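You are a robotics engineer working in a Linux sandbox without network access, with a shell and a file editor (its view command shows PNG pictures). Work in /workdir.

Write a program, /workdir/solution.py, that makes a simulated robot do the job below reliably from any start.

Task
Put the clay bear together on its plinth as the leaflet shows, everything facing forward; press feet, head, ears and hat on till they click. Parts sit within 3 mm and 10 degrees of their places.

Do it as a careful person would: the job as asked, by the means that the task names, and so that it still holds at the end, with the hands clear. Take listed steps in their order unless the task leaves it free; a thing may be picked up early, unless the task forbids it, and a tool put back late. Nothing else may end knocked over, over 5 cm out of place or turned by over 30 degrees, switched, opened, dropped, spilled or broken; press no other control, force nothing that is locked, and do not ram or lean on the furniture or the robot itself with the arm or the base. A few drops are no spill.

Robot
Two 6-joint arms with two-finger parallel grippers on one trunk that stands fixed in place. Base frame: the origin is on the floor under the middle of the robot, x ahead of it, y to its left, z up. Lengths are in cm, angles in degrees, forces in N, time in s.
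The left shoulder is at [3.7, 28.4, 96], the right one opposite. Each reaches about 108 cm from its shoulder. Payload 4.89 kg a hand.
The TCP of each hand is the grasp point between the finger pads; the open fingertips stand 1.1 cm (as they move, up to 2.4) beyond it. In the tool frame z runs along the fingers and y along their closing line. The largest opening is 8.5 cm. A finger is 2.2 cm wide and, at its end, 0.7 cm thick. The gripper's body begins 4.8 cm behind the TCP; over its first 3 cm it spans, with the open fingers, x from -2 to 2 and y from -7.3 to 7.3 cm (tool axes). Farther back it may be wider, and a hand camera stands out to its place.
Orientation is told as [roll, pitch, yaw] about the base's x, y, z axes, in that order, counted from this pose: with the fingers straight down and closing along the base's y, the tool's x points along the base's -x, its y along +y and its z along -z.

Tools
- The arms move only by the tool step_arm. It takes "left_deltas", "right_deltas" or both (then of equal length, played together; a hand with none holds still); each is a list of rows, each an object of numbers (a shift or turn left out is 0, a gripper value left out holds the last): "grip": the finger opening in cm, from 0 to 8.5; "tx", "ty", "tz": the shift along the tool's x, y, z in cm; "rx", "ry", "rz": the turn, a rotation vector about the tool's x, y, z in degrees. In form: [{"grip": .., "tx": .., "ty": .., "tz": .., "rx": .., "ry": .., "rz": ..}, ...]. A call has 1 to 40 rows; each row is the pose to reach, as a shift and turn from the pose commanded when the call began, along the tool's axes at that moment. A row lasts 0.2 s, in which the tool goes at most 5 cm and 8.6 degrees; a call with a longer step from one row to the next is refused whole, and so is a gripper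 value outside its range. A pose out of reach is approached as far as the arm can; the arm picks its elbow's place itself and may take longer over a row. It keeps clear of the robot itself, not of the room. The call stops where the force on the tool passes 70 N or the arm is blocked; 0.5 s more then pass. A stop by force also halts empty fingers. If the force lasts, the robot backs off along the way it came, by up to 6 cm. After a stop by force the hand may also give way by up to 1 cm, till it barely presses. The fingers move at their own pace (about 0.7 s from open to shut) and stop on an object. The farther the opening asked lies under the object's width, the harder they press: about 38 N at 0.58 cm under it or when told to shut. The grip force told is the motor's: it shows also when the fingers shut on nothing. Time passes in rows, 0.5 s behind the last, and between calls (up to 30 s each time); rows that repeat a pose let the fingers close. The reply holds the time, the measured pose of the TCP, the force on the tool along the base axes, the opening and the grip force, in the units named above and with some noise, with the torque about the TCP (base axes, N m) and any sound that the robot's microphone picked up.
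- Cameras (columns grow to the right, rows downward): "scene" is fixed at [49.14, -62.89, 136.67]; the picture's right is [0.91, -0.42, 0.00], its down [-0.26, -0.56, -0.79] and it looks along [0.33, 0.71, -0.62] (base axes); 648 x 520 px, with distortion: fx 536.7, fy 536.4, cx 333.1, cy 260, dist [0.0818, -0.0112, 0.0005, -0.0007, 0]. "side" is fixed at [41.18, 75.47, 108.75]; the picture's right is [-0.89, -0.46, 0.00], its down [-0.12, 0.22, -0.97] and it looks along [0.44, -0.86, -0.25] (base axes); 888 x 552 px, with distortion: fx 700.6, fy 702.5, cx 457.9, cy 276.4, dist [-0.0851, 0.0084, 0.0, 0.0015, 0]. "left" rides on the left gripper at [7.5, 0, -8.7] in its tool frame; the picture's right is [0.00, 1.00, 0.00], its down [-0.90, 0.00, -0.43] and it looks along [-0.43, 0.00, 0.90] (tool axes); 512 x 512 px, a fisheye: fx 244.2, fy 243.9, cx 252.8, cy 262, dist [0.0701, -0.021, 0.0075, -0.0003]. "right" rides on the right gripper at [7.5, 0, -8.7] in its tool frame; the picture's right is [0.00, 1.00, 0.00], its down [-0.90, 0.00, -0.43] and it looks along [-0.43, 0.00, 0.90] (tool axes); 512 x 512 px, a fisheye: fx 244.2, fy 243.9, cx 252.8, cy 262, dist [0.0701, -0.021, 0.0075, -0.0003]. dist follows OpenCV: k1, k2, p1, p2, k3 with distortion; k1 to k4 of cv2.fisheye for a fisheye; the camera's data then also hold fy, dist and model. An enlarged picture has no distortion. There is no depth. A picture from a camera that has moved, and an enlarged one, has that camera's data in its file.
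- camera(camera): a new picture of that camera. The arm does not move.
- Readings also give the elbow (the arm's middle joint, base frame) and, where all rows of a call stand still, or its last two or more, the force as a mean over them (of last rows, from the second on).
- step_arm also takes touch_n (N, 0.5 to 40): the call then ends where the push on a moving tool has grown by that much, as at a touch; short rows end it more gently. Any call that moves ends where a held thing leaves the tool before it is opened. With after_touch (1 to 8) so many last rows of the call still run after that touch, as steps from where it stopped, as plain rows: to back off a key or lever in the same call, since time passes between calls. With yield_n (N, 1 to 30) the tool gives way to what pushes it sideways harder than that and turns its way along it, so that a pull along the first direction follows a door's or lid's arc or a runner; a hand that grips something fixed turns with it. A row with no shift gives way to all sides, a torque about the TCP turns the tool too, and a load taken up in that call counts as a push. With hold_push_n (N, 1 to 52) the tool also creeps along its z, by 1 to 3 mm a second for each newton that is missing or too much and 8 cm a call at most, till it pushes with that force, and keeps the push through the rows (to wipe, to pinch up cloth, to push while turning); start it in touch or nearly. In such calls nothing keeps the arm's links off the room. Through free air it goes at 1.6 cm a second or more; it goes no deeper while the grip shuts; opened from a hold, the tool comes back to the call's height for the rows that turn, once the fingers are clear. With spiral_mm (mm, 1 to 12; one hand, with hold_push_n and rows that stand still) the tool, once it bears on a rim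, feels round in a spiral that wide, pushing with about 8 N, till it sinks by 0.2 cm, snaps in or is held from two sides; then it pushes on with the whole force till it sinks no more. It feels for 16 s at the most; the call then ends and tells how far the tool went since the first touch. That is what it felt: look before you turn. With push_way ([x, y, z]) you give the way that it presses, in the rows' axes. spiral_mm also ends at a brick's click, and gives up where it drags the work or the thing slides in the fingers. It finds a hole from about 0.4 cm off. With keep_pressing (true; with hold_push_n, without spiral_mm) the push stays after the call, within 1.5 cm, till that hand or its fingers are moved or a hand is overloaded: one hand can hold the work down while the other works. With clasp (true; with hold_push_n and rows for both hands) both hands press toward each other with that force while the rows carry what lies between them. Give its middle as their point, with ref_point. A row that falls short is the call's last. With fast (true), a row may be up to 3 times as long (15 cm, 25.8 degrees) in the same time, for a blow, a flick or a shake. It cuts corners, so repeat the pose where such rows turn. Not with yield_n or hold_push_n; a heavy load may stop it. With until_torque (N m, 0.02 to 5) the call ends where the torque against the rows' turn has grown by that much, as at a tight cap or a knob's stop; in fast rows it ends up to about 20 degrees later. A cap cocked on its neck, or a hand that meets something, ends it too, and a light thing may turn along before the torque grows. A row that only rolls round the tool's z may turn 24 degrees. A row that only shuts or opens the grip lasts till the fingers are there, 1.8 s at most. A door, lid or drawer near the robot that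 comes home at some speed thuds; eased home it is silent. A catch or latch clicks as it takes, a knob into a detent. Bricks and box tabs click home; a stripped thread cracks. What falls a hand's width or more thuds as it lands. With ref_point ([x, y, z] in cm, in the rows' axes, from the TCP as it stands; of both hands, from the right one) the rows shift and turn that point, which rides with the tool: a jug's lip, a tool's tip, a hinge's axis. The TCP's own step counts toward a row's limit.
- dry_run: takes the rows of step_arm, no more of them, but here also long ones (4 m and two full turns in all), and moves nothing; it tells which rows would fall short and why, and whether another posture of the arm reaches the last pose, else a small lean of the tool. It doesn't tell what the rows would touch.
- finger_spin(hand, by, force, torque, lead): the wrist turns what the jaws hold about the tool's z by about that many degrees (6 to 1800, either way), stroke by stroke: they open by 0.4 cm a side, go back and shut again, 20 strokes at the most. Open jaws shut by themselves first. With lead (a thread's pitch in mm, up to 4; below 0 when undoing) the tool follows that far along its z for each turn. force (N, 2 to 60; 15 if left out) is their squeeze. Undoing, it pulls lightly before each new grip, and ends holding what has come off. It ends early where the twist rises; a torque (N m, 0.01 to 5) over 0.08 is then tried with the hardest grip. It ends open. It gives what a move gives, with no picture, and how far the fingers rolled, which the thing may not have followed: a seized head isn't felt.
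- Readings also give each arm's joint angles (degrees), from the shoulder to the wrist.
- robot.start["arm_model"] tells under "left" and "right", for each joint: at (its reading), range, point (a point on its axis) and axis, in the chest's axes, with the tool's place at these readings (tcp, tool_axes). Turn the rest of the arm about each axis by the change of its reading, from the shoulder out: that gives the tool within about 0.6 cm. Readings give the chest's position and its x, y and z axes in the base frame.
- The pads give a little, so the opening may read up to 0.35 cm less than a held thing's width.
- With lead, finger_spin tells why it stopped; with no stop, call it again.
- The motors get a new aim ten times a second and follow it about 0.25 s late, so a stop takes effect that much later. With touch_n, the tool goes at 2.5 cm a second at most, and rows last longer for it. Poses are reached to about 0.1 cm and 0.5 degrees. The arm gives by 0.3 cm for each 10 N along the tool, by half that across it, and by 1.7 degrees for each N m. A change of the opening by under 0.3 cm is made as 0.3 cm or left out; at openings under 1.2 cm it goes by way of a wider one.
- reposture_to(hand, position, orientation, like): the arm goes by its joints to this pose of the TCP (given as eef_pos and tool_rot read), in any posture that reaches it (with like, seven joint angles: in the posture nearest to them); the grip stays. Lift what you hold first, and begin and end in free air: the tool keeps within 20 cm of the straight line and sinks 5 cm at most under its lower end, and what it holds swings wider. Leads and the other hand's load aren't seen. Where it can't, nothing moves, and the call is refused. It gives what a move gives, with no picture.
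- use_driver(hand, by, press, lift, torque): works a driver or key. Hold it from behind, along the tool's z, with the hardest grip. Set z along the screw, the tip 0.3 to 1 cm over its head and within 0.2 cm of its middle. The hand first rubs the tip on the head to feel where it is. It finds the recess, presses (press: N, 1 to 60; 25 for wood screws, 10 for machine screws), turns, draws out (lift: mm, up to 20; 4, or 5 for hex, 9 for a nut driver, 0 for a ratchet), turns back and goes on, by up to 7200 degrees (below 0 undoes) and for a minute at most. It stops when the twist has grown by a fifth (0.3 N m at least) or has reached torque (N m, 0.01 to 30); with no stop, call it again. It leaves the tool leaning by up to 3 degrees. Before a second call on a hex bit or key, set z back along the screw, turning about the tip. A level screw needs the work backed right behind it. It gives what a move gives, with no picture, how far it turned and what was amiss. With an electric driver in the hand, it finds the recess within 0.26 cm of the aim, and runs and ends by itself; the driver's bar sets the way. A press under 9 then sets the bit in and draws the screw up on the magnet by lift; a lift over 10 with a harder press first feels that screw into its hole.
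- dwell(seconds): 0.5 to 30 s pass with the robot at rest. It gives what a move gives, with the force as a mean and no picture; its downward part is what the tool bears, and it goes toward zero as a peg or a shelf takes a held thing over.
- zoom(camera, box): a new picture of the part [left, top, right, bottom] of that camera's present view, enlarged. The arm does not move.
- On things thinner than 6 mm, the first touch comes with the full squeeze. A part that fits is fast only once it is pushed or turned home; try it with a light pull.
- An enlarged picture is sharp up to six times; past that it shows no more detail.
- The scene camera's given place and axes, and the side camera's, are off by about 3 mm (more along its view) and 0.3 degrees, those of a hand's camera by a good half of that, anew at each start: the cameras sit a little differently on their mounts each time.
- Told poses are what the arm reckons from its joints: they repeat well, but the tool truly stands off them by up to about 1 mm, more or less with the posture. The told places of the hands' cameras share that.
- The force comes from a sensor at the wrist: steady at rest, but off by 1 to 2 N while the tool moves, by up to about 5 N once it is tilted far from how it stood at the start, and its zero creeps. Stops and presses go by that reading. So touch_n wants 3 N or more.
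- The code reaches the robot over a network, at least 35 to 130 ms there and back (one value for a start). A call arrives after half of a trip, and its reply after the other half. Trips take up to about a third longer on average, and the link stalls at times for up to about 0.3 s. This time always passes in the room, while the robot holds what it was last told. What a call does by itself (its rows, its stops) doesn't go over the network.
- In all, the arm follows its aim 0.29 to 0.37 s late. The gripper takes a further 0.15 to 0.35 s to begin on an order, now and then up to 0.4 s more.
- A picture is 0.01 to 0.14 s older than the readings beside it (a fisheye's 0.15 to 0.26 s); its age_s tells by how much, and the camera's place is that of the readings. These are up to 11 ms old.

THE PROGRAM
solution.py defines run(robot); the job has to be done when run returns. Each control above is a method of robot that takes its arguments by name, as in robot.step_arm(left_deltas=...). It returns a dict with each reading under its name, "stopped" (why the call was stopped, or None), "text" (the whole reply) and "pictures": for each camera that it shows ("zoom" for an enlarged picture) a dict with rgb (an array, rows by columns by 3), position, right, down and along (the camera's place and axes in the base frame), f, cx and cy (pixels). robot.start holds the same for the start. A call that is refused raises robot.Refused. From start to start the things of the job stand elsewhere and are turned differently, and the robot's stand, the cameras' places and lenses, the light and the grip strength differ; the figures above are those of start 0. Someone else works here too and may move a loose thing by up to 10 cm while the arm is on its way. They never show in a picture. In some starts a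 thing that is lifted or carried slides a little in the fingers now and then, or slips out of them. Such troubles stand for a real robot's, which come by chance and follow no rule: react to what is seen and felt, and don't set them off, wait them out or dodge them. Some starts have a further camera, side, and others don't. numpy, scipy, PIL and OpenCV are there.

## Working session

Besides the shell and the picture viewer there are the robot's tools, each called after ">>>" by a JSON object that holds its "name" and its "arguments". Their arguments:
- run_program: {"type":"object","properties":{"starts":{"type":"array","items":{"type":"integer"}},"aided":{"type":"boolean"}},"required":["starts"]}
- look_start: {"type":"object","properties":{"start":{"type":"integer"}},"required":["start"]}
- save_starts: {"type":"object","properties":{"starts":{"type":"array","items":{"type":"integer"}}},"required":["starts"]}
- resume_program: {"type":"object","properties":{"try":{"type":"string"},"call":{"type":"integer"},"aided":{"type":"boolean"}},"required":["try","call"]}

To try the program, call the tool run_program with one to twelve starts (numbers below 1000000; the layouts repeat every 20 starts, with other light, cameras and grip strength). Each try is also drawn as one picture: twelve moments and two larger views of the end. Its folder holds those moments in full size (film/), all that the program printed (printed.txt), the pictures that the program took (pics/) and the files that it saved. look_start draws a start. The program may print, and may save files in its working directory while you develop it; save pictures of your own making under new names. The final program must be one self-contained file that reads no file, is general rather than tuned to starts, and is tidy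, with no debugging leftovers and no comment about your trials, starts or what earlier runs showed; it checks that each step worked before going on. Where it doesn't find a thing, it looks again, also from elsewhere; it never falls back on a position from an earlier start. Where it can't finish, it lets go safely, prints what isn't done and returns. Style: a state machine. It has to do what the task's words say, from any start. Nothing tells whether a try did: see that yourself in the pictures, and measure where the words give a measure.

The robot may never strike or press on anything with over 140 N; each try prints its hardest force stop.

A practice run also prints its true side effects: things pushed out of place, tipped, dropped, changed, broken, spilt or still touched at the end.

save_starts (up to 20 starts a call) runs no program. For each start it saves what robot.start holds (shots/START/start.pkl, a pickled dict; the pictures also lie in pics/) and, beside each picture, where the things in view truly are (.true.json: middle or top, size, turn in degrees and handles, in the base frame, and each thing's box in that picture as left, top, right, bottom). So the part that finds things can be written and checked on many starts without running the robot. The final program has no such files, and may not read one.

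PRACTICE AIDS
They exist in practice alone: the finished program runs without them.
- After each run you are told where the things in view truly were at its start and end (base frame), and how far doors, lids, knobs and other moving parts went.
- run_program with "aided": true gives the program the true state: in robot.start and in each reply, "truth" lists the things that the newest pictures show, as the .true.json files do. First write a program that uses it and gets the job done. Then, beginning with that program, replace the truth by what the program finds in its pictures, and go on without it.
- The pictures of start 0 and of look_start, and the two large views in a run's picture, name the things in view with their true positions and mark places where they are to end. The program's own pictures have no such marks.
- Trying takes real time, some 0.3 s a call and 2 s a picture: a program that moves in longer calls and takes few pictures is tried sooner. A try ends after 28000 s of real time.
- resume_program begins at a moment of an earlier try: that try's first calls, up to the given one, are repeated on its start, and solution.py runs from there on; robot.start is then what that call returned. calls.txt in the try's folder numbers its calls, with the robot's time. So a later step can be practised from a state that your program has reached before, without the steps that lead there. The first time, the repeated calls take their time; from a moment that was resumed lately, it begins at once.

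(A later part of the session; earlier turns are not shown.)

```bash
cd /workdir; cat src/d_vision.py src/e_finding.py
```

```text
# -------------------------------------------------------------------- vision

class View:
    """A picture from a hand camera, with where the camera and the hand were."""

    def __init__(self, picture, mount, tool, width):
        """The mount is the camera's error on the hand, or None as long as that is not known."""
        self.rgb, self.tool, self.width = picture["rgb"], tool, width
        self.size = np.array(self.rgb.shape[1::-1])
        self.focal = np.array([picture["f"], picture.get("fy", picture["f"])])
        self.middle = np.array([picture["cx"], picture["cy"]])
        self.bend = picture["dist"] if picture.get("model") == "fisheye" else None
        self.told = pose(np.array([picture[k] for k in ("right", "down", "along")]).T, (tool @ LENS)[:3, 3])
        self.camera, self.play = self.told, 0.4
        self.held, self.cache = [], {}
        if mount is not None:
            self.correct(mount)

    def correct(self, mount):
        self.camera, self.play = self.told @ mount, 0.05

    def posed(self, camera):
        view = copy.copy(self)
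        view.camera = camera
        return view

    @property
    def eye(self):
        return self.camera[:3, 3]

    def fisheye(self, theta):
        return theta * (1 + sum(k * theta ** (2 * i + 2) for i, k in enumerate(self.bend)))

    def project(self, points):
        c = (np.atleast_2d(points) - self.eye) @ self.camera[:3, :3]
        if self.bend is None:
            return c[:, :2] / np.maximum(c[:, 2:], 0.5) * self.focal + self.middle
        r = np.hypot(c[:, 0], c[:, 1]) + 1e-9
        return c[:, :2] * (self.fisheye(np.arctan2(r, c[:, 2])) / r)[:, None] * self.focal + self.middle

    def ground(self, pixel, z):
        """Where the ray of a pixel meets the level z."""
        flat = (np.asarray(pixel) - self.middle) / self.focal
        if self.bend is not None:
            thetas = np.linspace(0, 1.5, 300)
            flat = unit(flat) * np.tan(np.interp(length(flat), self.fisheye(thetas), thetas))
        ray = self.camera[:3, :3] @ np.r_[flat, 1]
        return self.eye + ray * (z - self.eye[2]) / min(ray[2], -1e-3)

    def scale(self, point):
        """Pixels a cm at this point, in the direction that is shown coarsest."""
        return self.focal[0] / (length(point - self.eye) if self.bend is not None else
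                                max((point - self.eye) @ self.camera[:3, 2], 1))

    def frames(self, pixels, border=4):
        inside = ((pixels > border) & (pixels < self.size - 1 - border)).all(1)
        if self.bend is not None:
            inside &= np.linalg.norm((pixels - self.middle) / self.focal, axis=1) < 1.15
        return inside

    def shows_well(self, point):
        """Whether an enlarged picture of this point is worth taking."""
        return self.sees(point[None])[0] and angle(point - self.eye, self.camera[:3, 2]) < 52 \
            and length(point - self.eye) < 72

    def behind_hand(self, points, grow=0.04):
        """Which points the camera's own hand hides."""
        to_tool = inverse(self.tool)
        p, eye = apply(to_tool, points), apply(to_tool, self.eye)
        low, high = hand_boxes(self.width)[:, :-2]
        rays = (eye - p + 1e-9)[:, None]
        a, b = (low - grow - p[:, None]) / rays, (high + grow - p[:, None]) / rays
        return (np.minimum(a, b).max(2).clip(0) < np.maximum(a, b).min(2).clip(max=1)).any(1)

    def sees(self, points, others=(), grow=0.04):
        seen = self.frames(self.project(points)) & ~self.behind_hand(points, grow)
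        for thing in (*others, *self.held):
            back = inverse(thing.pose)
            local, eye = apply(back, points), apply(back, self.eye)
            for solid in thing.shape.solids:
                seen &= ~solid.hides(local, eye, -0.03)
        return seen

    def layer(self, name):
        """A colour channel or a colour mask, with the table's wood balanced to grey."""
        if "colour" not in self.cache:
            smooth = cv2.GaussianBlur(self.rgb.astype(np.float32), (0, 0), 0.8)
            self.cache["colour"] = smooth / np.float32(255 * wood_tint(smooth[::2, ::2]))
        if name not in self.cache:
            r, g, b = np.moveaxis(self.cache["colour"], 2, 0)
            self.cache[name] = np.ascontiguousarray({
                "red": lambda: r - g, "blue": lambda: (b - r) / 2, "yellow": lambda: g - b, "light": lambda: (r + g) / 2,
                "shade": lambda: -np.log(g + 0.02), "pallor": lambda: g / (r + 0.02),
                "is red": lambda: (g < 0.66 * r) & (r > 0.12),
                "is blue": lambda: (b > 2.15 * r) & (g > 1.3 * r) & (b > 0.3),
                "is yellow": lambda: (g - b > 0.135 * r) & (g > 0.78 * r) & (g > 0.25),
                "is pale": lambda: (b > 1.17 * r) & (b < 2 * r) & (g > 0.8 * r) & (r > 0.33),
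                "is wood": lambda: (abs(g - r) < 0.2 * r) & (b > 0.65 * r) & (b < 1.22 * r) & (r > 0.1),
            }[name](), np.float32)
        return self.cache[name]

    def sample(self, name, pixels):
        pixels = np.asarray(pixels, np.float32)
        flat = pixels.reshape(-1, 2)
        rows = np.resize(flat, (-(-len(flat) // 512), 512, 2))
        values = cv2.remap(self.layer(name), rows, None, cv2.INTER_LINEAR, borderMode=cv2.BORDER_REPLICATE)
        return values.reshape(-1, *values.shape[2:])[:len(flat)].reshape(pixels.shape[:-1] + values.shape[2:])


def wood_tint(rgb):
    """The colour of the table in a picture that is mostly table."""
    pixels = rgb.reshape(-1, 3).astype(float) + 1
    g, b = pixels[:, 1] / pixels[:, 0], pixels[:, 2] / pixels[:, 0]
    wood = (b > 0.4) & (b < 0.7) & (g > 0.68) & (g < 0.93) & (g - b > 0.17) & (pixels[:, 0] > 80)
    return np.array([1, np.median(g[wood]), np.median(b[wood])]) if wood.sum() > 2000 else np.array([1, 0.81, 0.57])


def outline(view, thing, others=(), spacing=5.0):
    """The visible edges of a thing: points, their outward normals in the picture, inks and loop sizes."""
    eye = apply(inverse(thing.pose), view.eye)
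    points, normals, inks, sizes = [], [], [], []
    for piece in thing.shape.solids + thing.shape.marks:
        if isinstance(piece, Solid):
            pixels = view.project(apply(thing.pose, piece.points))
            order = cv2.convexHull(pixels.astype(np.float32), returnPoints=False)[:, 0]
            loop, pixels, facing = piece.points[order], pixels[order], np.ones(len(order), bool)
        else:
            loop, pixels = piece.rim, view.project(apply(thing.pose, piece.rim))
            rays = eye - loop
            facing = np.sum(rays * piece.rim_normals, 1) > 0.25 * np.linalg.norm(rays, axis=1)
            if not facing.any():
                continue
        sides = np.roll(pixels, -1, 0) - pixels
        lengths = np.linalg.norm(sides, axis=1) + 1e-9
        ends = np.r_[0, np.cumsum(lengths)]
        marks = np.arange(spacing / 2, ends[-1], max(spacing, ends[-1] / 220))
        k = np.searchsorted(ends, marks) - 1
        share = ((marks - ends[k]) / lengths[k])[:, None]
        found = loop[k] * (1 - share) + np.roll(loop, -1, 0)[k] * share
        area = cv2.contourArea(pixels.astype(np.float32), True)
        keep = facing[k]
        for solid in thing.shape.solids:
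            if solid is not piece and (isinstance(piece, Solid) or solid is not thing.shape.solids[0]):
                keep = keep & ~solid.hides(found, eye, -0.02)
        points.append(apply(thing.pose, found[keep]))
        normals.append((np.c_[sides[k, 1], -sides[k, 0]] / lengths[k, None] * np.sign(area))[keep])
        inks += [piece.ink] * int(keep.sum())
        sizes += [abs(area) / ends[-1] * 2] * int(keep.sum())
    points, inks = np.vstack(points), np.array(inks)
    seen = view.sees(points, others)
    for other in (*others, *view.held):
        back = inverse(other.pose)
        local, beyond = apply(back, points), apply(back, 2 * points - view.eye)
        for solid in other.shape.solids:
            if solid.ink == "red":
                seen &= (inks != "red") | ~solid.hides(local, beyond, -0.03)
    return points[seen], np.vstack(normals)[seen], inks[seen], np.array(sizes)[seen]


def edges(view, thing, others, reach):
    """Seek the picture's edges within reach (cm) of a thing's outline.

    Gives the outline's points where one was found, how far off it is (cm), the way
    in space in which that is measured, and how many points were looked at.
    """
    points, normals, inks, sizes = outline(view, thing, others)
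    if len(points) == 0:
        return np.zeros((0, 3)), np.zeros(0), np.zeros((0, 3)), 0
    local = (points - view.eye) @ view.camera[:3, :3]
    scale = view.focal[0] / local[:, 2]
    span = float(np.clip(reach * np.median(scale), 2.5, 70))
    step = max(0.5, span / 30)
    ticks = np.arange(-span - 4 * step, span + 4.1 * step, step)
    lines = view.project(points)[:, None] + ticks[None, :, None] * normals[:, None]
    fall = np.zeros(lines.shape[:2])
    blur = max(1.0, 0.004 * np.median(scale), step) / step
    for ink in set(inks):
        mine = inks == ink
        name = "colour" if ink == "any" else ink.lstrip("-")
        slope = gaussian_filter1d(view.sample(name, lines[mine]), blur, axis=1, order=1) * blur
        if ink == "any":
            fall[mine] = np.sqrt(np.mean(slope ** 2, 2))
        else:
            fall[mine] = slope if ink[0] == "-" else -slope
    score = fall / (1 + (ticks / span) ** 2) * (abs(ticks) <= np.maximum(2.5, 0.8 * sizes)[:, None])
    best = score[:, 2:-2].argmax(1) + 2
    before, peak, after = (fall[np.arange(len(best)), best + d] for d in (-1, 0, 1))
    found = (peak > 0.014) & (peak >= before) & (peak >= after)
    offset = ticks[best] + step * np.clip(0.5 * (before - after) / (before - 2 * peak + after - 1e-9), -1, 1)
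    ways = np.c_[normals, -np.sum(normals * local[:, :2], 1) / local[:, 2]] @ view.camera[:3, :3].T
    return points[found], (offset / scale)[found], ways[found], len(points)


def robust_step(rows, offsets, weights, prior, strayed, width):
    """The step that best meets the rows, with outliers played down and a pull back to the prior."""
    step = np.zeros(rows.shape[1])
    for shrink in (2.5, 1.7, 1.2, 1, 1):
        w = weights / (1 + ((offsets - rows @ step) / (width * shrink)) ** 2) ** 2
        step = np.linalg.solve(rows.T @ (rows * w[:, None]) + prior, rows.T @ (w * offsets) - prior @ strayed)
    return step


def leeway(degrees, cm, axes=np.eye(3)):
    """How far a pose may be off, about and along these axes, as an information matrix."""
    both = np.kron(np.eye(2), axes)
    spread = np.r_[np.radians(degrees) * np.ones(3), cm * np.ones(3)]
    return both @ np.diag(spread ** -2.0) @ both.T


RESTING = leeway((0.05, 0.05, 30), (2, 2, 0.01))
LYING = leeway((1.5, 1.5, 30), (2, 2, 0.1))
ASKEW = leeway((10, 10, 30), (2, 2, 0.2))
COARSE, FINE = (0.6, 0.35, 0.2, 0.12, 0.08, 0.08), (0.2, 0.12, 0.08, 0.08)


def edge_weights(view, thing, reach, found, looked):
    """An outline counts as a few independent points, however finely it is sampled."""
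    spread = max(0.02, reach / 8, 0.5 / view.scale(thing.centre))
    return np.full(found, min(1, 20 / max(looked, 1)) / spread ** 2)


def fit(thing, views, prior, others=(), reaches=COARSE, riders=()):
    """Fit a thing's outline to the views, along with those of the riders that are fixed to it.

    The last view's camera is trusted; the others may stand off by their play.  Each picture may show
    outlines a hair too wide.  Gives the thing as fitted and the share of the outlines that agrees.
    """
    start, agreement = thing, 0.0
    tolerance = max(0.04, 1.7 / min(view.scale(thing.centre) for view in views))
    plays = [view.play for view in views[:-1]] + [1e-3]
    prior = block_diag(prior, *(np.diag(np.array([play, play, play, 0.02]) ** -2) for play in plays))
    errors = np.zeros((len(views), 4))
    for reach in reaches:
        group = [thing] + [rider.at(thing.pose @ inverse(start.pose) @ rider.pose) for rider in riders]
        rows, offsets, weights, looked = [], [], [], 0
        for (i, view), member in itertools.product(enumerate(views), group):
            view = view.posed(shifted(view.camera, errors[i, :3]))
            points, offset, ways, count = edges(view, member, [*others, *without(group, member)], reach)
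            rows.append(np.zeros((len(points), len(prior))))
            rows[-1][:, :6] = np.c_[np.cross(points - thing.centre, ways), ways]
            rows[-1][:, 6 + 4 * i:10 + 4 * i] = np.c_[-ways, np.ones(len(points))]
            offsets.append(offset - errors[i, 3])
            weights.append(edge_weights(view, member, reach, len(points), count))
            looked += count
        rows, offsets = np.vstack(rows), np.concatenate(offsets)
        if len(offsets) < 12:
            return start, 0.0
        strayed = np.r_[rotation_vector(thing.pose @ inverse(start.pose)), thing.centre - start.centre, errors.ravel()]
        step = robust_step(rows, offsets, np.concatenate(weights), prior, strayed, max(0.7 * tolerance, reach / 3.5))
        thing = thing.at(shifted(turned(thing.pose, rotation(step[:3]), thing.centre), step[3:6]))
        errors += step[6:].reshape(-1, 4)
        agreement = np.sum(abs(offsets - rows @ step) < tolerance) / looked
    return thing, float(agreement)


def calibrate(things, albums):
    """Fit the things on the table, its level and each camera's error on its mount to all its views at once.

    Gives the things as fitted and, for each album, the mount.
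    """
    views = [(k, view) for k, album in enumerate(albums) for view in album]
    blocks = [leeway(0.22, (0.15, 0.15, 0.22))] * len(albums) + [leeway(10, 1)[2:5, 2:5]] * len(things) \
        + [np.eye(3) / 0.03 ** 2] * len(views) + [np.eye(1)]
    prior = block_diag(*blocks)
    columns = np.split(np.arange(len(prior)), np.cumsum([len(b) for b in blocks])[:-1])
    of_mount, of_thing, of_view = columns[:len(albums)], columns[len(albums):], columns[-1 - len(views):]
    state = np.zeros(len(prior))

    def unpacked():
        return ([t.at(shifted(turned(t.pose, rotation(state[c[0]] * Z), t.centre), state[[c[1], c[2], -1]]))
                 for t, c in zip(things, of_thing)], [pose(rotation(state[c[:3]]), state[c[3:]]) for c in of_mount])

    for reach in (0.9, 0.7, 0.5, 0.3, 0.2, 0.12, 0.08, 0.08):
        fitted, mounts = unpacked()
        rows, offsets, weights = [], [], []
        for ((k, view), own), (thing, its) in itertools.product(zip(views, of_view), zip(fitted, of_thing)):
            view = view.posed(shifted(view.told @ mounts[k], state[own]))
            if view.frames(view.project(thing.centre))[0]:
                near = [other for other in without(fitted, thing) if length(other.centre - thing.centre) < 15]
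                points, offset, ways, count = edges(view, thing, near, reach)
                row, axes = np.zeros((len(points), len(prior))), view.camera[:3, :3]
                row[:, of_mount[k]] = -np.c_[np.cross(points - view.eye, ways) @ axes, ways @ axes]
                row[:, np.r_[its, -1]] = np.c_[np.cross(points - thing.centre, ways)[:, 2], ways]
                row[:, own] = -ways
                rows.append(row)
                offsets.append(offset)
                weights.append(edge_weights(view, thing, reach, len(points), count))
        state += robust_step(np.vstack(rows), np.concatenate(offsets), np.concatenate(weights), prior, state,
                             max(0.03, reach / 3))
    return unpacked()


# ------------------------------------------------------------- finding things

SPOKES = oval(1, 1, 2, 16)
YAWS = np.arange(0, 360, 5)
SPINS = np.array([turn(Z, yaw) for yaw in YAWS])


def plinth_places(views, levels):
    """Where a dark disc of the plinth's size may lie on lighter wood, the likeliest place first."""
    xs, ys = np.arange(25, 121), np.arange(-70, 71)
    flat = np.stack(np.meshgrid(xs, ys, indexing="ij"), -1).reshape(-1, 2)
    scores = np.zeros((len(levels), len(xs), len(ys)))
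    for score, level in zip(scores, levels):
        points = np.c_[flat, np.full(len(flat), level + PLINTH_TOP / 2)]
        for view in views:
            pixels = view.project(points)
            seen = view.sees(points).reshape(score.shape)
            shade, wood, red = (view.sample(name, pixels).reshape(score.shape) for name in ("shade", "is wood", "is red"))
            inside, outside = np.array([shade, seen * np.maximum(wood, red)]), np.array([shade, seen * wood])
            for spoke, gap in itertools.product(SPOKES, (0.8, 1.8)):
                inner = np.roll(inside, -np.rint(spoke * (PLINTH_RADIUS - gap)).astype(int), (1, 2))
                outer = np.roll(outside, -np.rint(spoke * (PLINTH_RADIUS + gap)).astype(int), (1, 2))
                score += inner[1] * outer[1] * np.clip(inner[0] - outer[0] - 0.15, -0.3, 0.3) / (9.6 * len(views))
    places = []
    while len(places) < 3 and scores.max() > 0.2:
        k, i, j = np.unravel_index(scores.argmax(), scores.shape)
        places.append(np.array([xs[i], ys[j], levels[k]], float))
        scores[:, np.hypot(xs[:, None] - xs[i], ys - ys[j]) < 8] = 0
    return places


def plinth_yaws(plinth, views):
    """The turns of the plinth that put its pegs, or the feet on them, where the pictures show them."""
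    pegs = np.array([(s * FOOT_PEG[0], FOOT_PEG[1], PLINTH_TOP + 0.5) for s in (-1, 1)])
    yaws = np.arange(0, 360, 2)
    score = np.zeros(len(yaws))
    for view in views:
        middle = fit(plinth, [view], RESTING, reaches=(1, 0.6, 0.3, 0.2))[0].pose[:3, 3]
        points = middle + np.vstack([pegs @ turn(Z, yaw).T for yaw in yaws])
        pixels = view.project(points)
        shade = view.sample("shade", pixels)
        stands_out = np.maximum(np.clip(np.median(shade) - shade, 0, 0.5) * 2, view.sample("is red", pixels))
        score += (stands_out * view.sees(points)).reshape(-1, 2).prod(1)
    score = gaussian_filter1d(score, 1.5, mode="wrap")
    best = []
    while len(best) < 6 and score.max() > 0.02:
        best.append(yaws[score.argmax()])
        score[abs((yaws - best[-1] + 180) % 360 - 180) < 12] = 0
    return best


def find_leaflets(views, level):
    """The standing leaflets: pale boards whose lower edge and corners have wood beside them."""
    slope = unit(LEAFLET_SLOPE)
    pairs = [(x * X + 0.8 * slope, x * X - 1.2 * Y) for x in np.linspace(-0.95, 0.95, 12) * LEAFLET_HALF]
    pairs += [(s * (LEAFLET_HALF - 1) * X + up * slope, s * (LEAFLET_HALF + 1.5) * X + up * slope)
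              for s in (-1, 1) for up in (1, 2, 3, 4.5, 6)]
    probes = np.array(pairs).transpose(1, 0, 2).reshape(-1, 3)
    places = np.array(list(itertools.product(np.arange(50, 125, 1.0), np.arange(-110, 70, 1.5), [level])))
    yaws = np.arange(-126, -53, 4)
    scores = np.zeros((len(yaws), len(places)))
    for view in views:
        likely = np.flatnonzero(view.sample("is wood", view.project(places - 2 * X))
                                * sum(view.sample("is pale", view.project(places + up * (X / 2 + Z))) for up in (1, 2)))
        for score, yaw in zip(scores, yaws):
            pixels = view.project((places[likely, None] + probes @ turn(Z, yaw).T).reshape(-1, 3))
            pale, wood = ((view.sample(name, pixels) * view.frames(pixels)).reshape(len(likely), 2, -1)
                          for name in ("is pale", "is wood"))
            score[likely] += np.mean((pale * (1 - wood))[:, 0] * (wood * (1 - pale))[:, 1], 1)
    found = []
    while len(found) < 2 and scores.max() > 0.6:
        k, i = np.unravel_index(scores.argmax(), scores.shape)
        leaflet = Thing("leaflet", pose(turn(Z, yaws[k]), places[i]))
        found.append(fit(leaflet, views, leeway((0.1, 0.1, 3), (1, 1.5, 0.1)), reaches=(1.5, 1, 0.6))[0])
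        scores[:, np.linalg.norm(places - places[i], axis=1) < 40] = 0
    return found


def unexplained(view, colour, known):
    """The mask of a colour, without what the known things account for."""
    mask = (view.layer("is " + colour) > 0.5).astype(np.uint8)
    cover = np.zeros_like(mask)
    for thing in known:
        for solid in thing.shape.solids:
            points = thing.shape.skin if thing.kind == "leaflet" else solid.points
            if thing.kind == "leaflet" or solid.ink == colour:
                points = apply(thing.pose, solid.centre + (points - solid.centre) * (1 + 0.3 / solid.radius))
                hull = cv2.convexHull(np.clip(view.project(points), -2e4, 2e4).round().astype(np.int32))
                cv2.fillConvexPoly(cover, hull, 1)
    return mask * (1 - cv2.dilate(cover, np.ones((3, 3), np.uint8)))


def spots(view, level, known):
    """The coloured patches on the table that no known thing accounts for: colour and place, the boldest first."""
    found = []
    for colour in sorted(set(COLOURS.values())):
        count, labels, stats, middles = cv2.connectedComponentsWithStats(unexplained(view, colour, known))
        for label in range(1, count):
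            at = view.ground(middles[label], level + 1)
            if 0.35 < stats[label, cv2.CC_STAT_AREA] / view.scale(at) ** 2 < 150 and view.sees(at[None])[0]:
                found.append((view.layer(colour)[labels == label].sum(), colour, at))
    return [spot[1:] for spot in sorted(found, key=lambda spot: -spot[0])]


def lies_there(thing, views, others):
    """Whether the views show a part's colour wherever they should."""
    solid = thing.shape.solids[0]
    points = apply(thing.pose, solid.centre + 0.5 * (solid.points - solid.centre))
    shares = []
    for view in views:
        pixels = view.project(points[view.sees(points, others)])
        if len(pixels) > len(points) / 3:
            shares.append(1 - view.sample("is wood", pixels).mean())
    return min(shares, default=1) > 0.6


def guesses(view, colour, at, level, known):
    """Parts that would look like the patch of colour at this place, each with its misfit (cm)."""
    size = int(0.25 * view.scale(at)) | 1
    mask = cv2.morphologyEx(unexplained(view, colour, known), cv2.MORPH_OPEN, np.ones((3, 3), np.uint8))
    labels = cv2.connectedComponents(cv2.dilate(mask, np.ones((size, size), np.uint8)))[1] * mask
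    pixels = np.argwhere(labels)[:, ::-1]
    if len(pixels) == 0:
        return []
    x, y = pixels[np.linalg.norm(pixels - view.project(at), axis=1).argmin()]
    support = (pixels[labels[labels > 0] == labels[y, x]] @ SPOKES.T).max(0)
    middle = support @ SPOKES / 8
    found = []
    for kind in (kind for kind in COLOURS if COLOURS[kind] == colour):
        points = np.vstack([s.points[::3] if len(s.points) > 200 else s.points
                            for s in SHAPES[kind].solids if s.ink == colour])
        for down in RESTS[kind]:
            lying = resting(kind, down, 0, 0, 0, level)
            place = view.ground(middle, lying.centre[2])
            spun = apply(lying.pose, points) @ SPINS.transpose(0, 2, 1) + place * (1, 1, 0)
            miss = support - (view.project(spun.reshape(-1, 3)).reshape(len(YAWS), -1, 2) @ SPOKES.T).max(1)
            shifts = miss @ SPOKES / 8
            misfit = np.sqrt(np.mean((miss - shifts @ SPOKES.T) ** 2, 1)) / view.scale(at)
            for i in np.flatnonzero((misfit <= np.roll(misfit, 1)) & (misfit <= np.roll(misfit, -1))):
                x, y, _ = view.ground(middle + shifts[i], lying.centre[2])
                found.append((misfit[i], resting(kind, down, YAWS[i], x, y, level)))
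    return sorted(found, key=lambda pair: pair[0])


def paint_evidence(thing, view, others):
    """How much of a part's paint shows where it should, less what is missing: a share of all of it."""
    painted = [mark for mark in thing.shape.marks if mark.painted]
    if not painted:
        return 0.0
    points = apply(thing.pose, np.vstack([mark.inside for mark in painted]))
    normals = np.vstack([mark.inside_normals for mark in painted]) @ thing.pose[:3, :3].T
    areas = np.concatenate([mark.areas for mark in painted])
    rays = view.eye - points
    facing = np.clip(np.sum(rays * normals, 1) / np.linalg.norm(rays, axis=1) * 3 - 0.5, 0, 1)
    there = np.clip((view.sample("pallor", view.project(points)) - 0.55) * 8, -1, 1)
    return float(np.sum(areas * facing * there * view.sees(points, others)) / areas.sum())


def differs(a, b):
    """Whether two readings of one patch differ by more than which side is the front."""
    if a.kind != b.kind or length(a.centre - b.centre) > 1:
        return True
    if a.kind == "hat":
        return angle(a.pose[:3, 2], b.pose[:3, 2]) > 25
    return twist(a.pose, b.pose) > 25 and (a.kind == "collar" or twist(a.pose @ HALF_TURN, b.pose) > 25)


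def rate(thing, views, others):
    """Fit a guess to each view.  Gives its score, the part as fitted, and how clearly the paint tells its front."""
    plain = Thing(thing.kind, thing.pose, thing.shape.unpainted())
    fits = [fit(plain, [view], leeway((1.5, 1.5, 30), (2, 2, view.play)), others, (0.45, 0.25, 0.15, 0.1))
            for view in views]
    flips = [np.eye(4), HALF_TURN] if thing.kind in FRONTED else [np.eye(4)]
    paints = [sum(paint_evidence(thing.at(fitted.pose @ flip), view, others) for (fitted, _), view in zip(fits, views))
              for flip in flips]
    fitted = thing.at(max(fits, key=lambda pair: pair[1])[0].pose @ flips[np.argmax(paints)])
    usual = angle(fitted.pose[2, :3], -RESTS[thing.kind][0]) < 8
    agreement = np.mean(sorted(agreement for _, agreement in fits)[-2:])
    return (agreement + 0.25 * np.clip(max(paints), -1, 1) + 0.08 * usual, fitted,
            np.ptp(paints) if thing.kind in FRONTED else 1)


def identify(views, colour, at, level, known):
    """The part that best explains the patch of colour at a place, or None."""
    options = []
    for view in views:
        found = guesses(view, colour, at, level, known)
        for misfit, thing in found[:20]:
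            if misfit < min(found[0][0] + 0.06, 0.35) and all(differs(thing, other) for other in options):
                options.append(thing)
    near = [thing for thing in known if thing.kind != "leaflet" and length(thing.centre - at) < 15]
    rated = [rate(thing, views, near) for thing in options]
    score, best, front = max(rated, key=lambda rating: rating[0], default=(0, None, 0))
    if score < 0.35:
        return None
    rival = max([other_score for other_score, other, _ in rated if differs(other, best)], default=0)
    best.sure = score > 0.45 and score - rival > 0.1 and front > 0.3
    return best
```

```bash
cd /workdir; cat src/f_hand.py src/g_room.py
```

```text
# --------------------------------------------------------------------- a hand

class Trouble(Exception):
    """A step did not go as planned; the state machine looks again and goes on from what it finds."""


class Hand:
    """Moves one arm, takes its camera's pictures and keeps track of what it holds."""

    def __init__(self, robot, side, readings):
        self.robot, self.side, self.readings = robot, side, readings
        self.arm = Kinematics(robot.start, side)
        self.lens = robot.start["pictures"][side]
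        self.outward = self.arm.mirror[1]
        self.rest = pose(turn(Z, -28 * self.outward) @ turn(Y, -25) @ FINGERS_DOWN,
                         np.add(robot.start["chest position"], (44, 42 * self.outward, 12)))
        self.mount, self.album = None, []  # the album keeps the close views till the mount is learnt from them
        self.held, self.clicked = None, False

    @property
    def pose(self):
        return tool_pose(self.readings, self.side)

    @property
    def width(self):
        return self.readings[self.side + "_width"]

    @property
    def pinches(self):
        """Whether the fingers press on something between them."""
        return self.readings[self.side + "_finger_force"] > 5 and self.width > 0.4

    def load(self, tool=None):
        """The held part where it is in the room, or would be with this pose of the tool."""
        return self.held.at((self.pose if tool is None else tool) @ self.held.pose)

    def placing(self, T):
        """The pose of the tool that brings the held part to this pose."""
        return T @ inverse(self.held.pose)

    def balls(self, tool):
        """The arm and the hand as balls, for the other arm to keep clear of."""
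        centres, radii = self.arm.bones(self.arm.solve(tool, strict=False))
        return np.vstack([centres, apply(tool, [(0, 0, -2), (2, 0, -10), (0, 0, -18)])]), np.r_[radii, 8, 9, 6] + 4

    def send(self, rows, **options):
        reply = self.robot.step_arm(**{self.side + "_deltas": rows}, **options)
        self.readings.update(reply)
        for sound in str(reply.get("heard") or "").replace(",", " ").split():
            self.clicked = {"snap": True, "click": True, "pop": False}.get(sound, self.clicked)
        return reply["stopped"]

    def follow(self, poses, grip=None, **options):
        """Go through these poses, one a row.  Gives why the hand stopped short, or None."""
        while poses:
            origin, rows = self.pose, []
            for T in itertools.takewhile(lambda T: twist(origin, T) < 150, poses[:40]):
                step = inverse(origin) @ T
                values = np.r_[step[:3, 3], np.degrees(rotation_vector(step))]
                rows.append(dict(zip(("tx", "ty", "tz", "rx", "ry", "rz"), values.tolist())))
            if grip is not None:
                rows = [dict(row, grip=float(np.clip(grip, 0, WIDEST))) for row in rows]
            stopped, poses = self.send(rows, **options), poses[len(rows):]
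            if stopped:
                return stopped
        return None

    def line(self, goal, cm=1.0, **options):
        """Go straight to a pose at so many cm a row, and settle there."""
        return self.follow(straight(self.pose, goal, cm) + [goal] * 2, **options)

    def grip(self, width):
        self.send([{"grip": float(np.clip(width, 0, WIDEST))}])

    def view(self, reply, name):
        self.readings.update(reply)
        view = View(reply["pictures"][name], self.mount, self.pose, self.width)
        view.held = [self.load()] if self.held else []
        return view

    def wide(self):
        return self.view(self.robot.camera(camera=self.side), self.side)

    def aimed(self, tool=None):
        """What the camera would have in view from this pose of the tool; no picture is taken."""
        tool = self.pose if tool is None else tool
        view = View(self.lens, self.mount, tool, self.width).posed(tool @ LENS)
        view.held = [self.load(tool)] if self.held else []
        return view

    def close_up(self, points, border=1.0):
        """An enlarged picture that holds these points with a border (cm) round them."""
        lens = self.aimed()
        pixels = lens.project(points)
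        room = border * lens.focal[0] / np.linalg.norm(np.atleast_2d(points) - lens.eye, axis=1).min()
        low, high = pixels.min(0) - room, pixels.max(0) + room
        half = np.clip((high - low).max() / 2, 42, 170)
        middle = np.clip((low + high) / 2, half + 8, lens.size - half - 8)
        box = [int(v) for v in (*(middle - half), *(middle + half))]
        view = self.view(self.robot.zoom(camera=self.side, box=box), "zoom")
        if self.mount is None:
            self.album.append(view)
        return view


# ------------------------------------------------------------------- the room

WORK_RADIUS = 56


class Room:
    """What is known of the table and the things on it."""

    def __init__(self):
        self.level = self.plinth = None
        self.mounted = {}  # slot name -> pose of the part in the plinth's frame
        self.loose, self.leaflets = [], []
        self.unclear = []  # places of things that are seen but not yet made out
        self.ground = []  # places that are known to be table

    def part(self, name):
        return self.plinth if name == "plinth" else Thing(SLOTS[name].kind, self.plinth.pose @ self.mounted[name])

    def figure(self, but=None):
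        return [self.part(name) for name in ("plinth", *self.mounted) if name != but] if self.plinth else []

    def things(self):
        return self.figure() + self.loose + self.leaflets

    def near(self, point, but=None):
        """The things that may stand in a close view of this point."""
        return [thing for thing in without(self.figure() + self.loose, but) if length(thing.centre - point) < 18]

    def seat(self, slot):
        return self.part(slot.parent).pose @ slot.seat

    def way(self, slot):
        return self.part(slot.parent).pose[:3, :3] @ slot.way

    def note(self, slot, part, seated):
        """Keep a part as mounted.  One that is seated can only be turned about its peg."""
        T = part.pose
        if seated:
            seat, way = self.seat(slot), self.way(slot)
            spin = min((rotation_vector(T @ S @ inverse(seat)) for S in SYMMETRIES[slot.kind]), key=length) @ way
            T = turned(seat, rotation(spin * way), apply(seat, slot.mouth))
        self.mounted[slot.name] = inverse(self.plinth.pose) @ T

    def due(self):
        """The open slots of the leaflet's first unfinished step."""
        todo = [slot for slot in SLOTS.values() if slot.name not in self.mounted]
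        return [slot for slot in todo if slot.kind == todo[0].kind]

    def lacks(self, colour):
        """Whether a part of this colour is still to be found."""
        wanted = sum(COLOURS[slot.kind] == colour for slot in SLOTS.values())
        return sum(COLOURS.get(thing.kind) == colour and thing.sure for thing in self.loose) \
            + sum(COLOURS[SLOTS[name].kind] == colour for name in self.mounted) < wanted

    def misfit(self, slot, part):
        """How a part stands to its seat: cm still to go, cm beside the peg, degrees turned."""
        seat, way = self.seat(slot), self.way(slot)
        off = apply(seat, slot.mouth) - min((apply(part.pose @ S, slot.mouth) for S in SYMMETRIES[slot.kind]),
                                            key=lambda mouth: -mouth @ way)
        turned_by = angle(seat[:3, 2], part.pose[:3, 2]) if slot.kind == "hat" else \
            min(twist(seat, part.pose @ S) for S in SYMMETRIES[slot.kind])
        return float(off @ way), length(off - (off @ way) * way), turned_by

    def on_peg(self, slot, part):
        to_go, beside, turned_by = self.misfit(slot, part)
        return -0.5 < to_go < slot.travel - 0.25 and beside < 0.4 and turned_by < 40

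    def space(self, but=None, arms=(), fine=False):
        """What a hand has to keep clear of, but for one loose part or slot.  Off the work area it stays high."""
        balls = [(np.zeros((0, 3)), 0), *arms, (np.reshape(self.unclear, (-1, 3)), 4.5)]
        for things, margin in ((self.figure(but), 0.08), (without(self.loose, but), 0.4), (self.leaflets, 1.3)):
            balls += [(apply(t.pose, t.shape.skin if fine else t.shape.sparse), margin + 0.3 * (not fine))
                      for t in things]
        if self.plinth:
            fence = itertools.product(np.arange(-20, 41, 8), (-WORK_RADIUS - 10, WORK_RADIUS + 10), (5, 15))
            balls.append((np.array(list(fence)) + self.plinth.pose[:3, 3], 10))
        return Space(self.level or 0, np.vstack([points for points, _ in balls]),
                     np.concatenate([np.broadcast_to(radius, len(points)) for points, radius in balls]))

    def free_spots(self, part):
        """A few open places on the table, the handiest first."""
        ground = np.float32([place[:2] for place in self.ground])
        hull = cv2.convexHull(ground)
        grid = itertools.product(*(np.arange(low, high + 1, 2.0) for low, high in zip(ground.min(0), ground.max(0))))
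        spots = np.array([spot for spot in grid if cv2.pointPolygonTest(hull, spot, True) > -1]).reshape(-1, 2)
        taken = np.vstack([apply(thing.pose, thing.shape.sparse) for thing in without(self.things(), part)])
        clear = cdist(spots, taken[:, :2]).min(1)
        score = np.minimum(clear, 12) - 0.1 * np.linalg.norm(spots - part.centre[:2], axis=1) \
            - 0.25 * abs(spots[:, 0] - 68) - 100 * (clear < part.shape.radius + 1)
        found = []
        while len(found) < 4 and len(spots) and score.max() > -50:
            found.append(spots[score.argmax()])
            score[np.linalg.norm(spots - found[-1], axis=1) < 9] = -100
        return found
```

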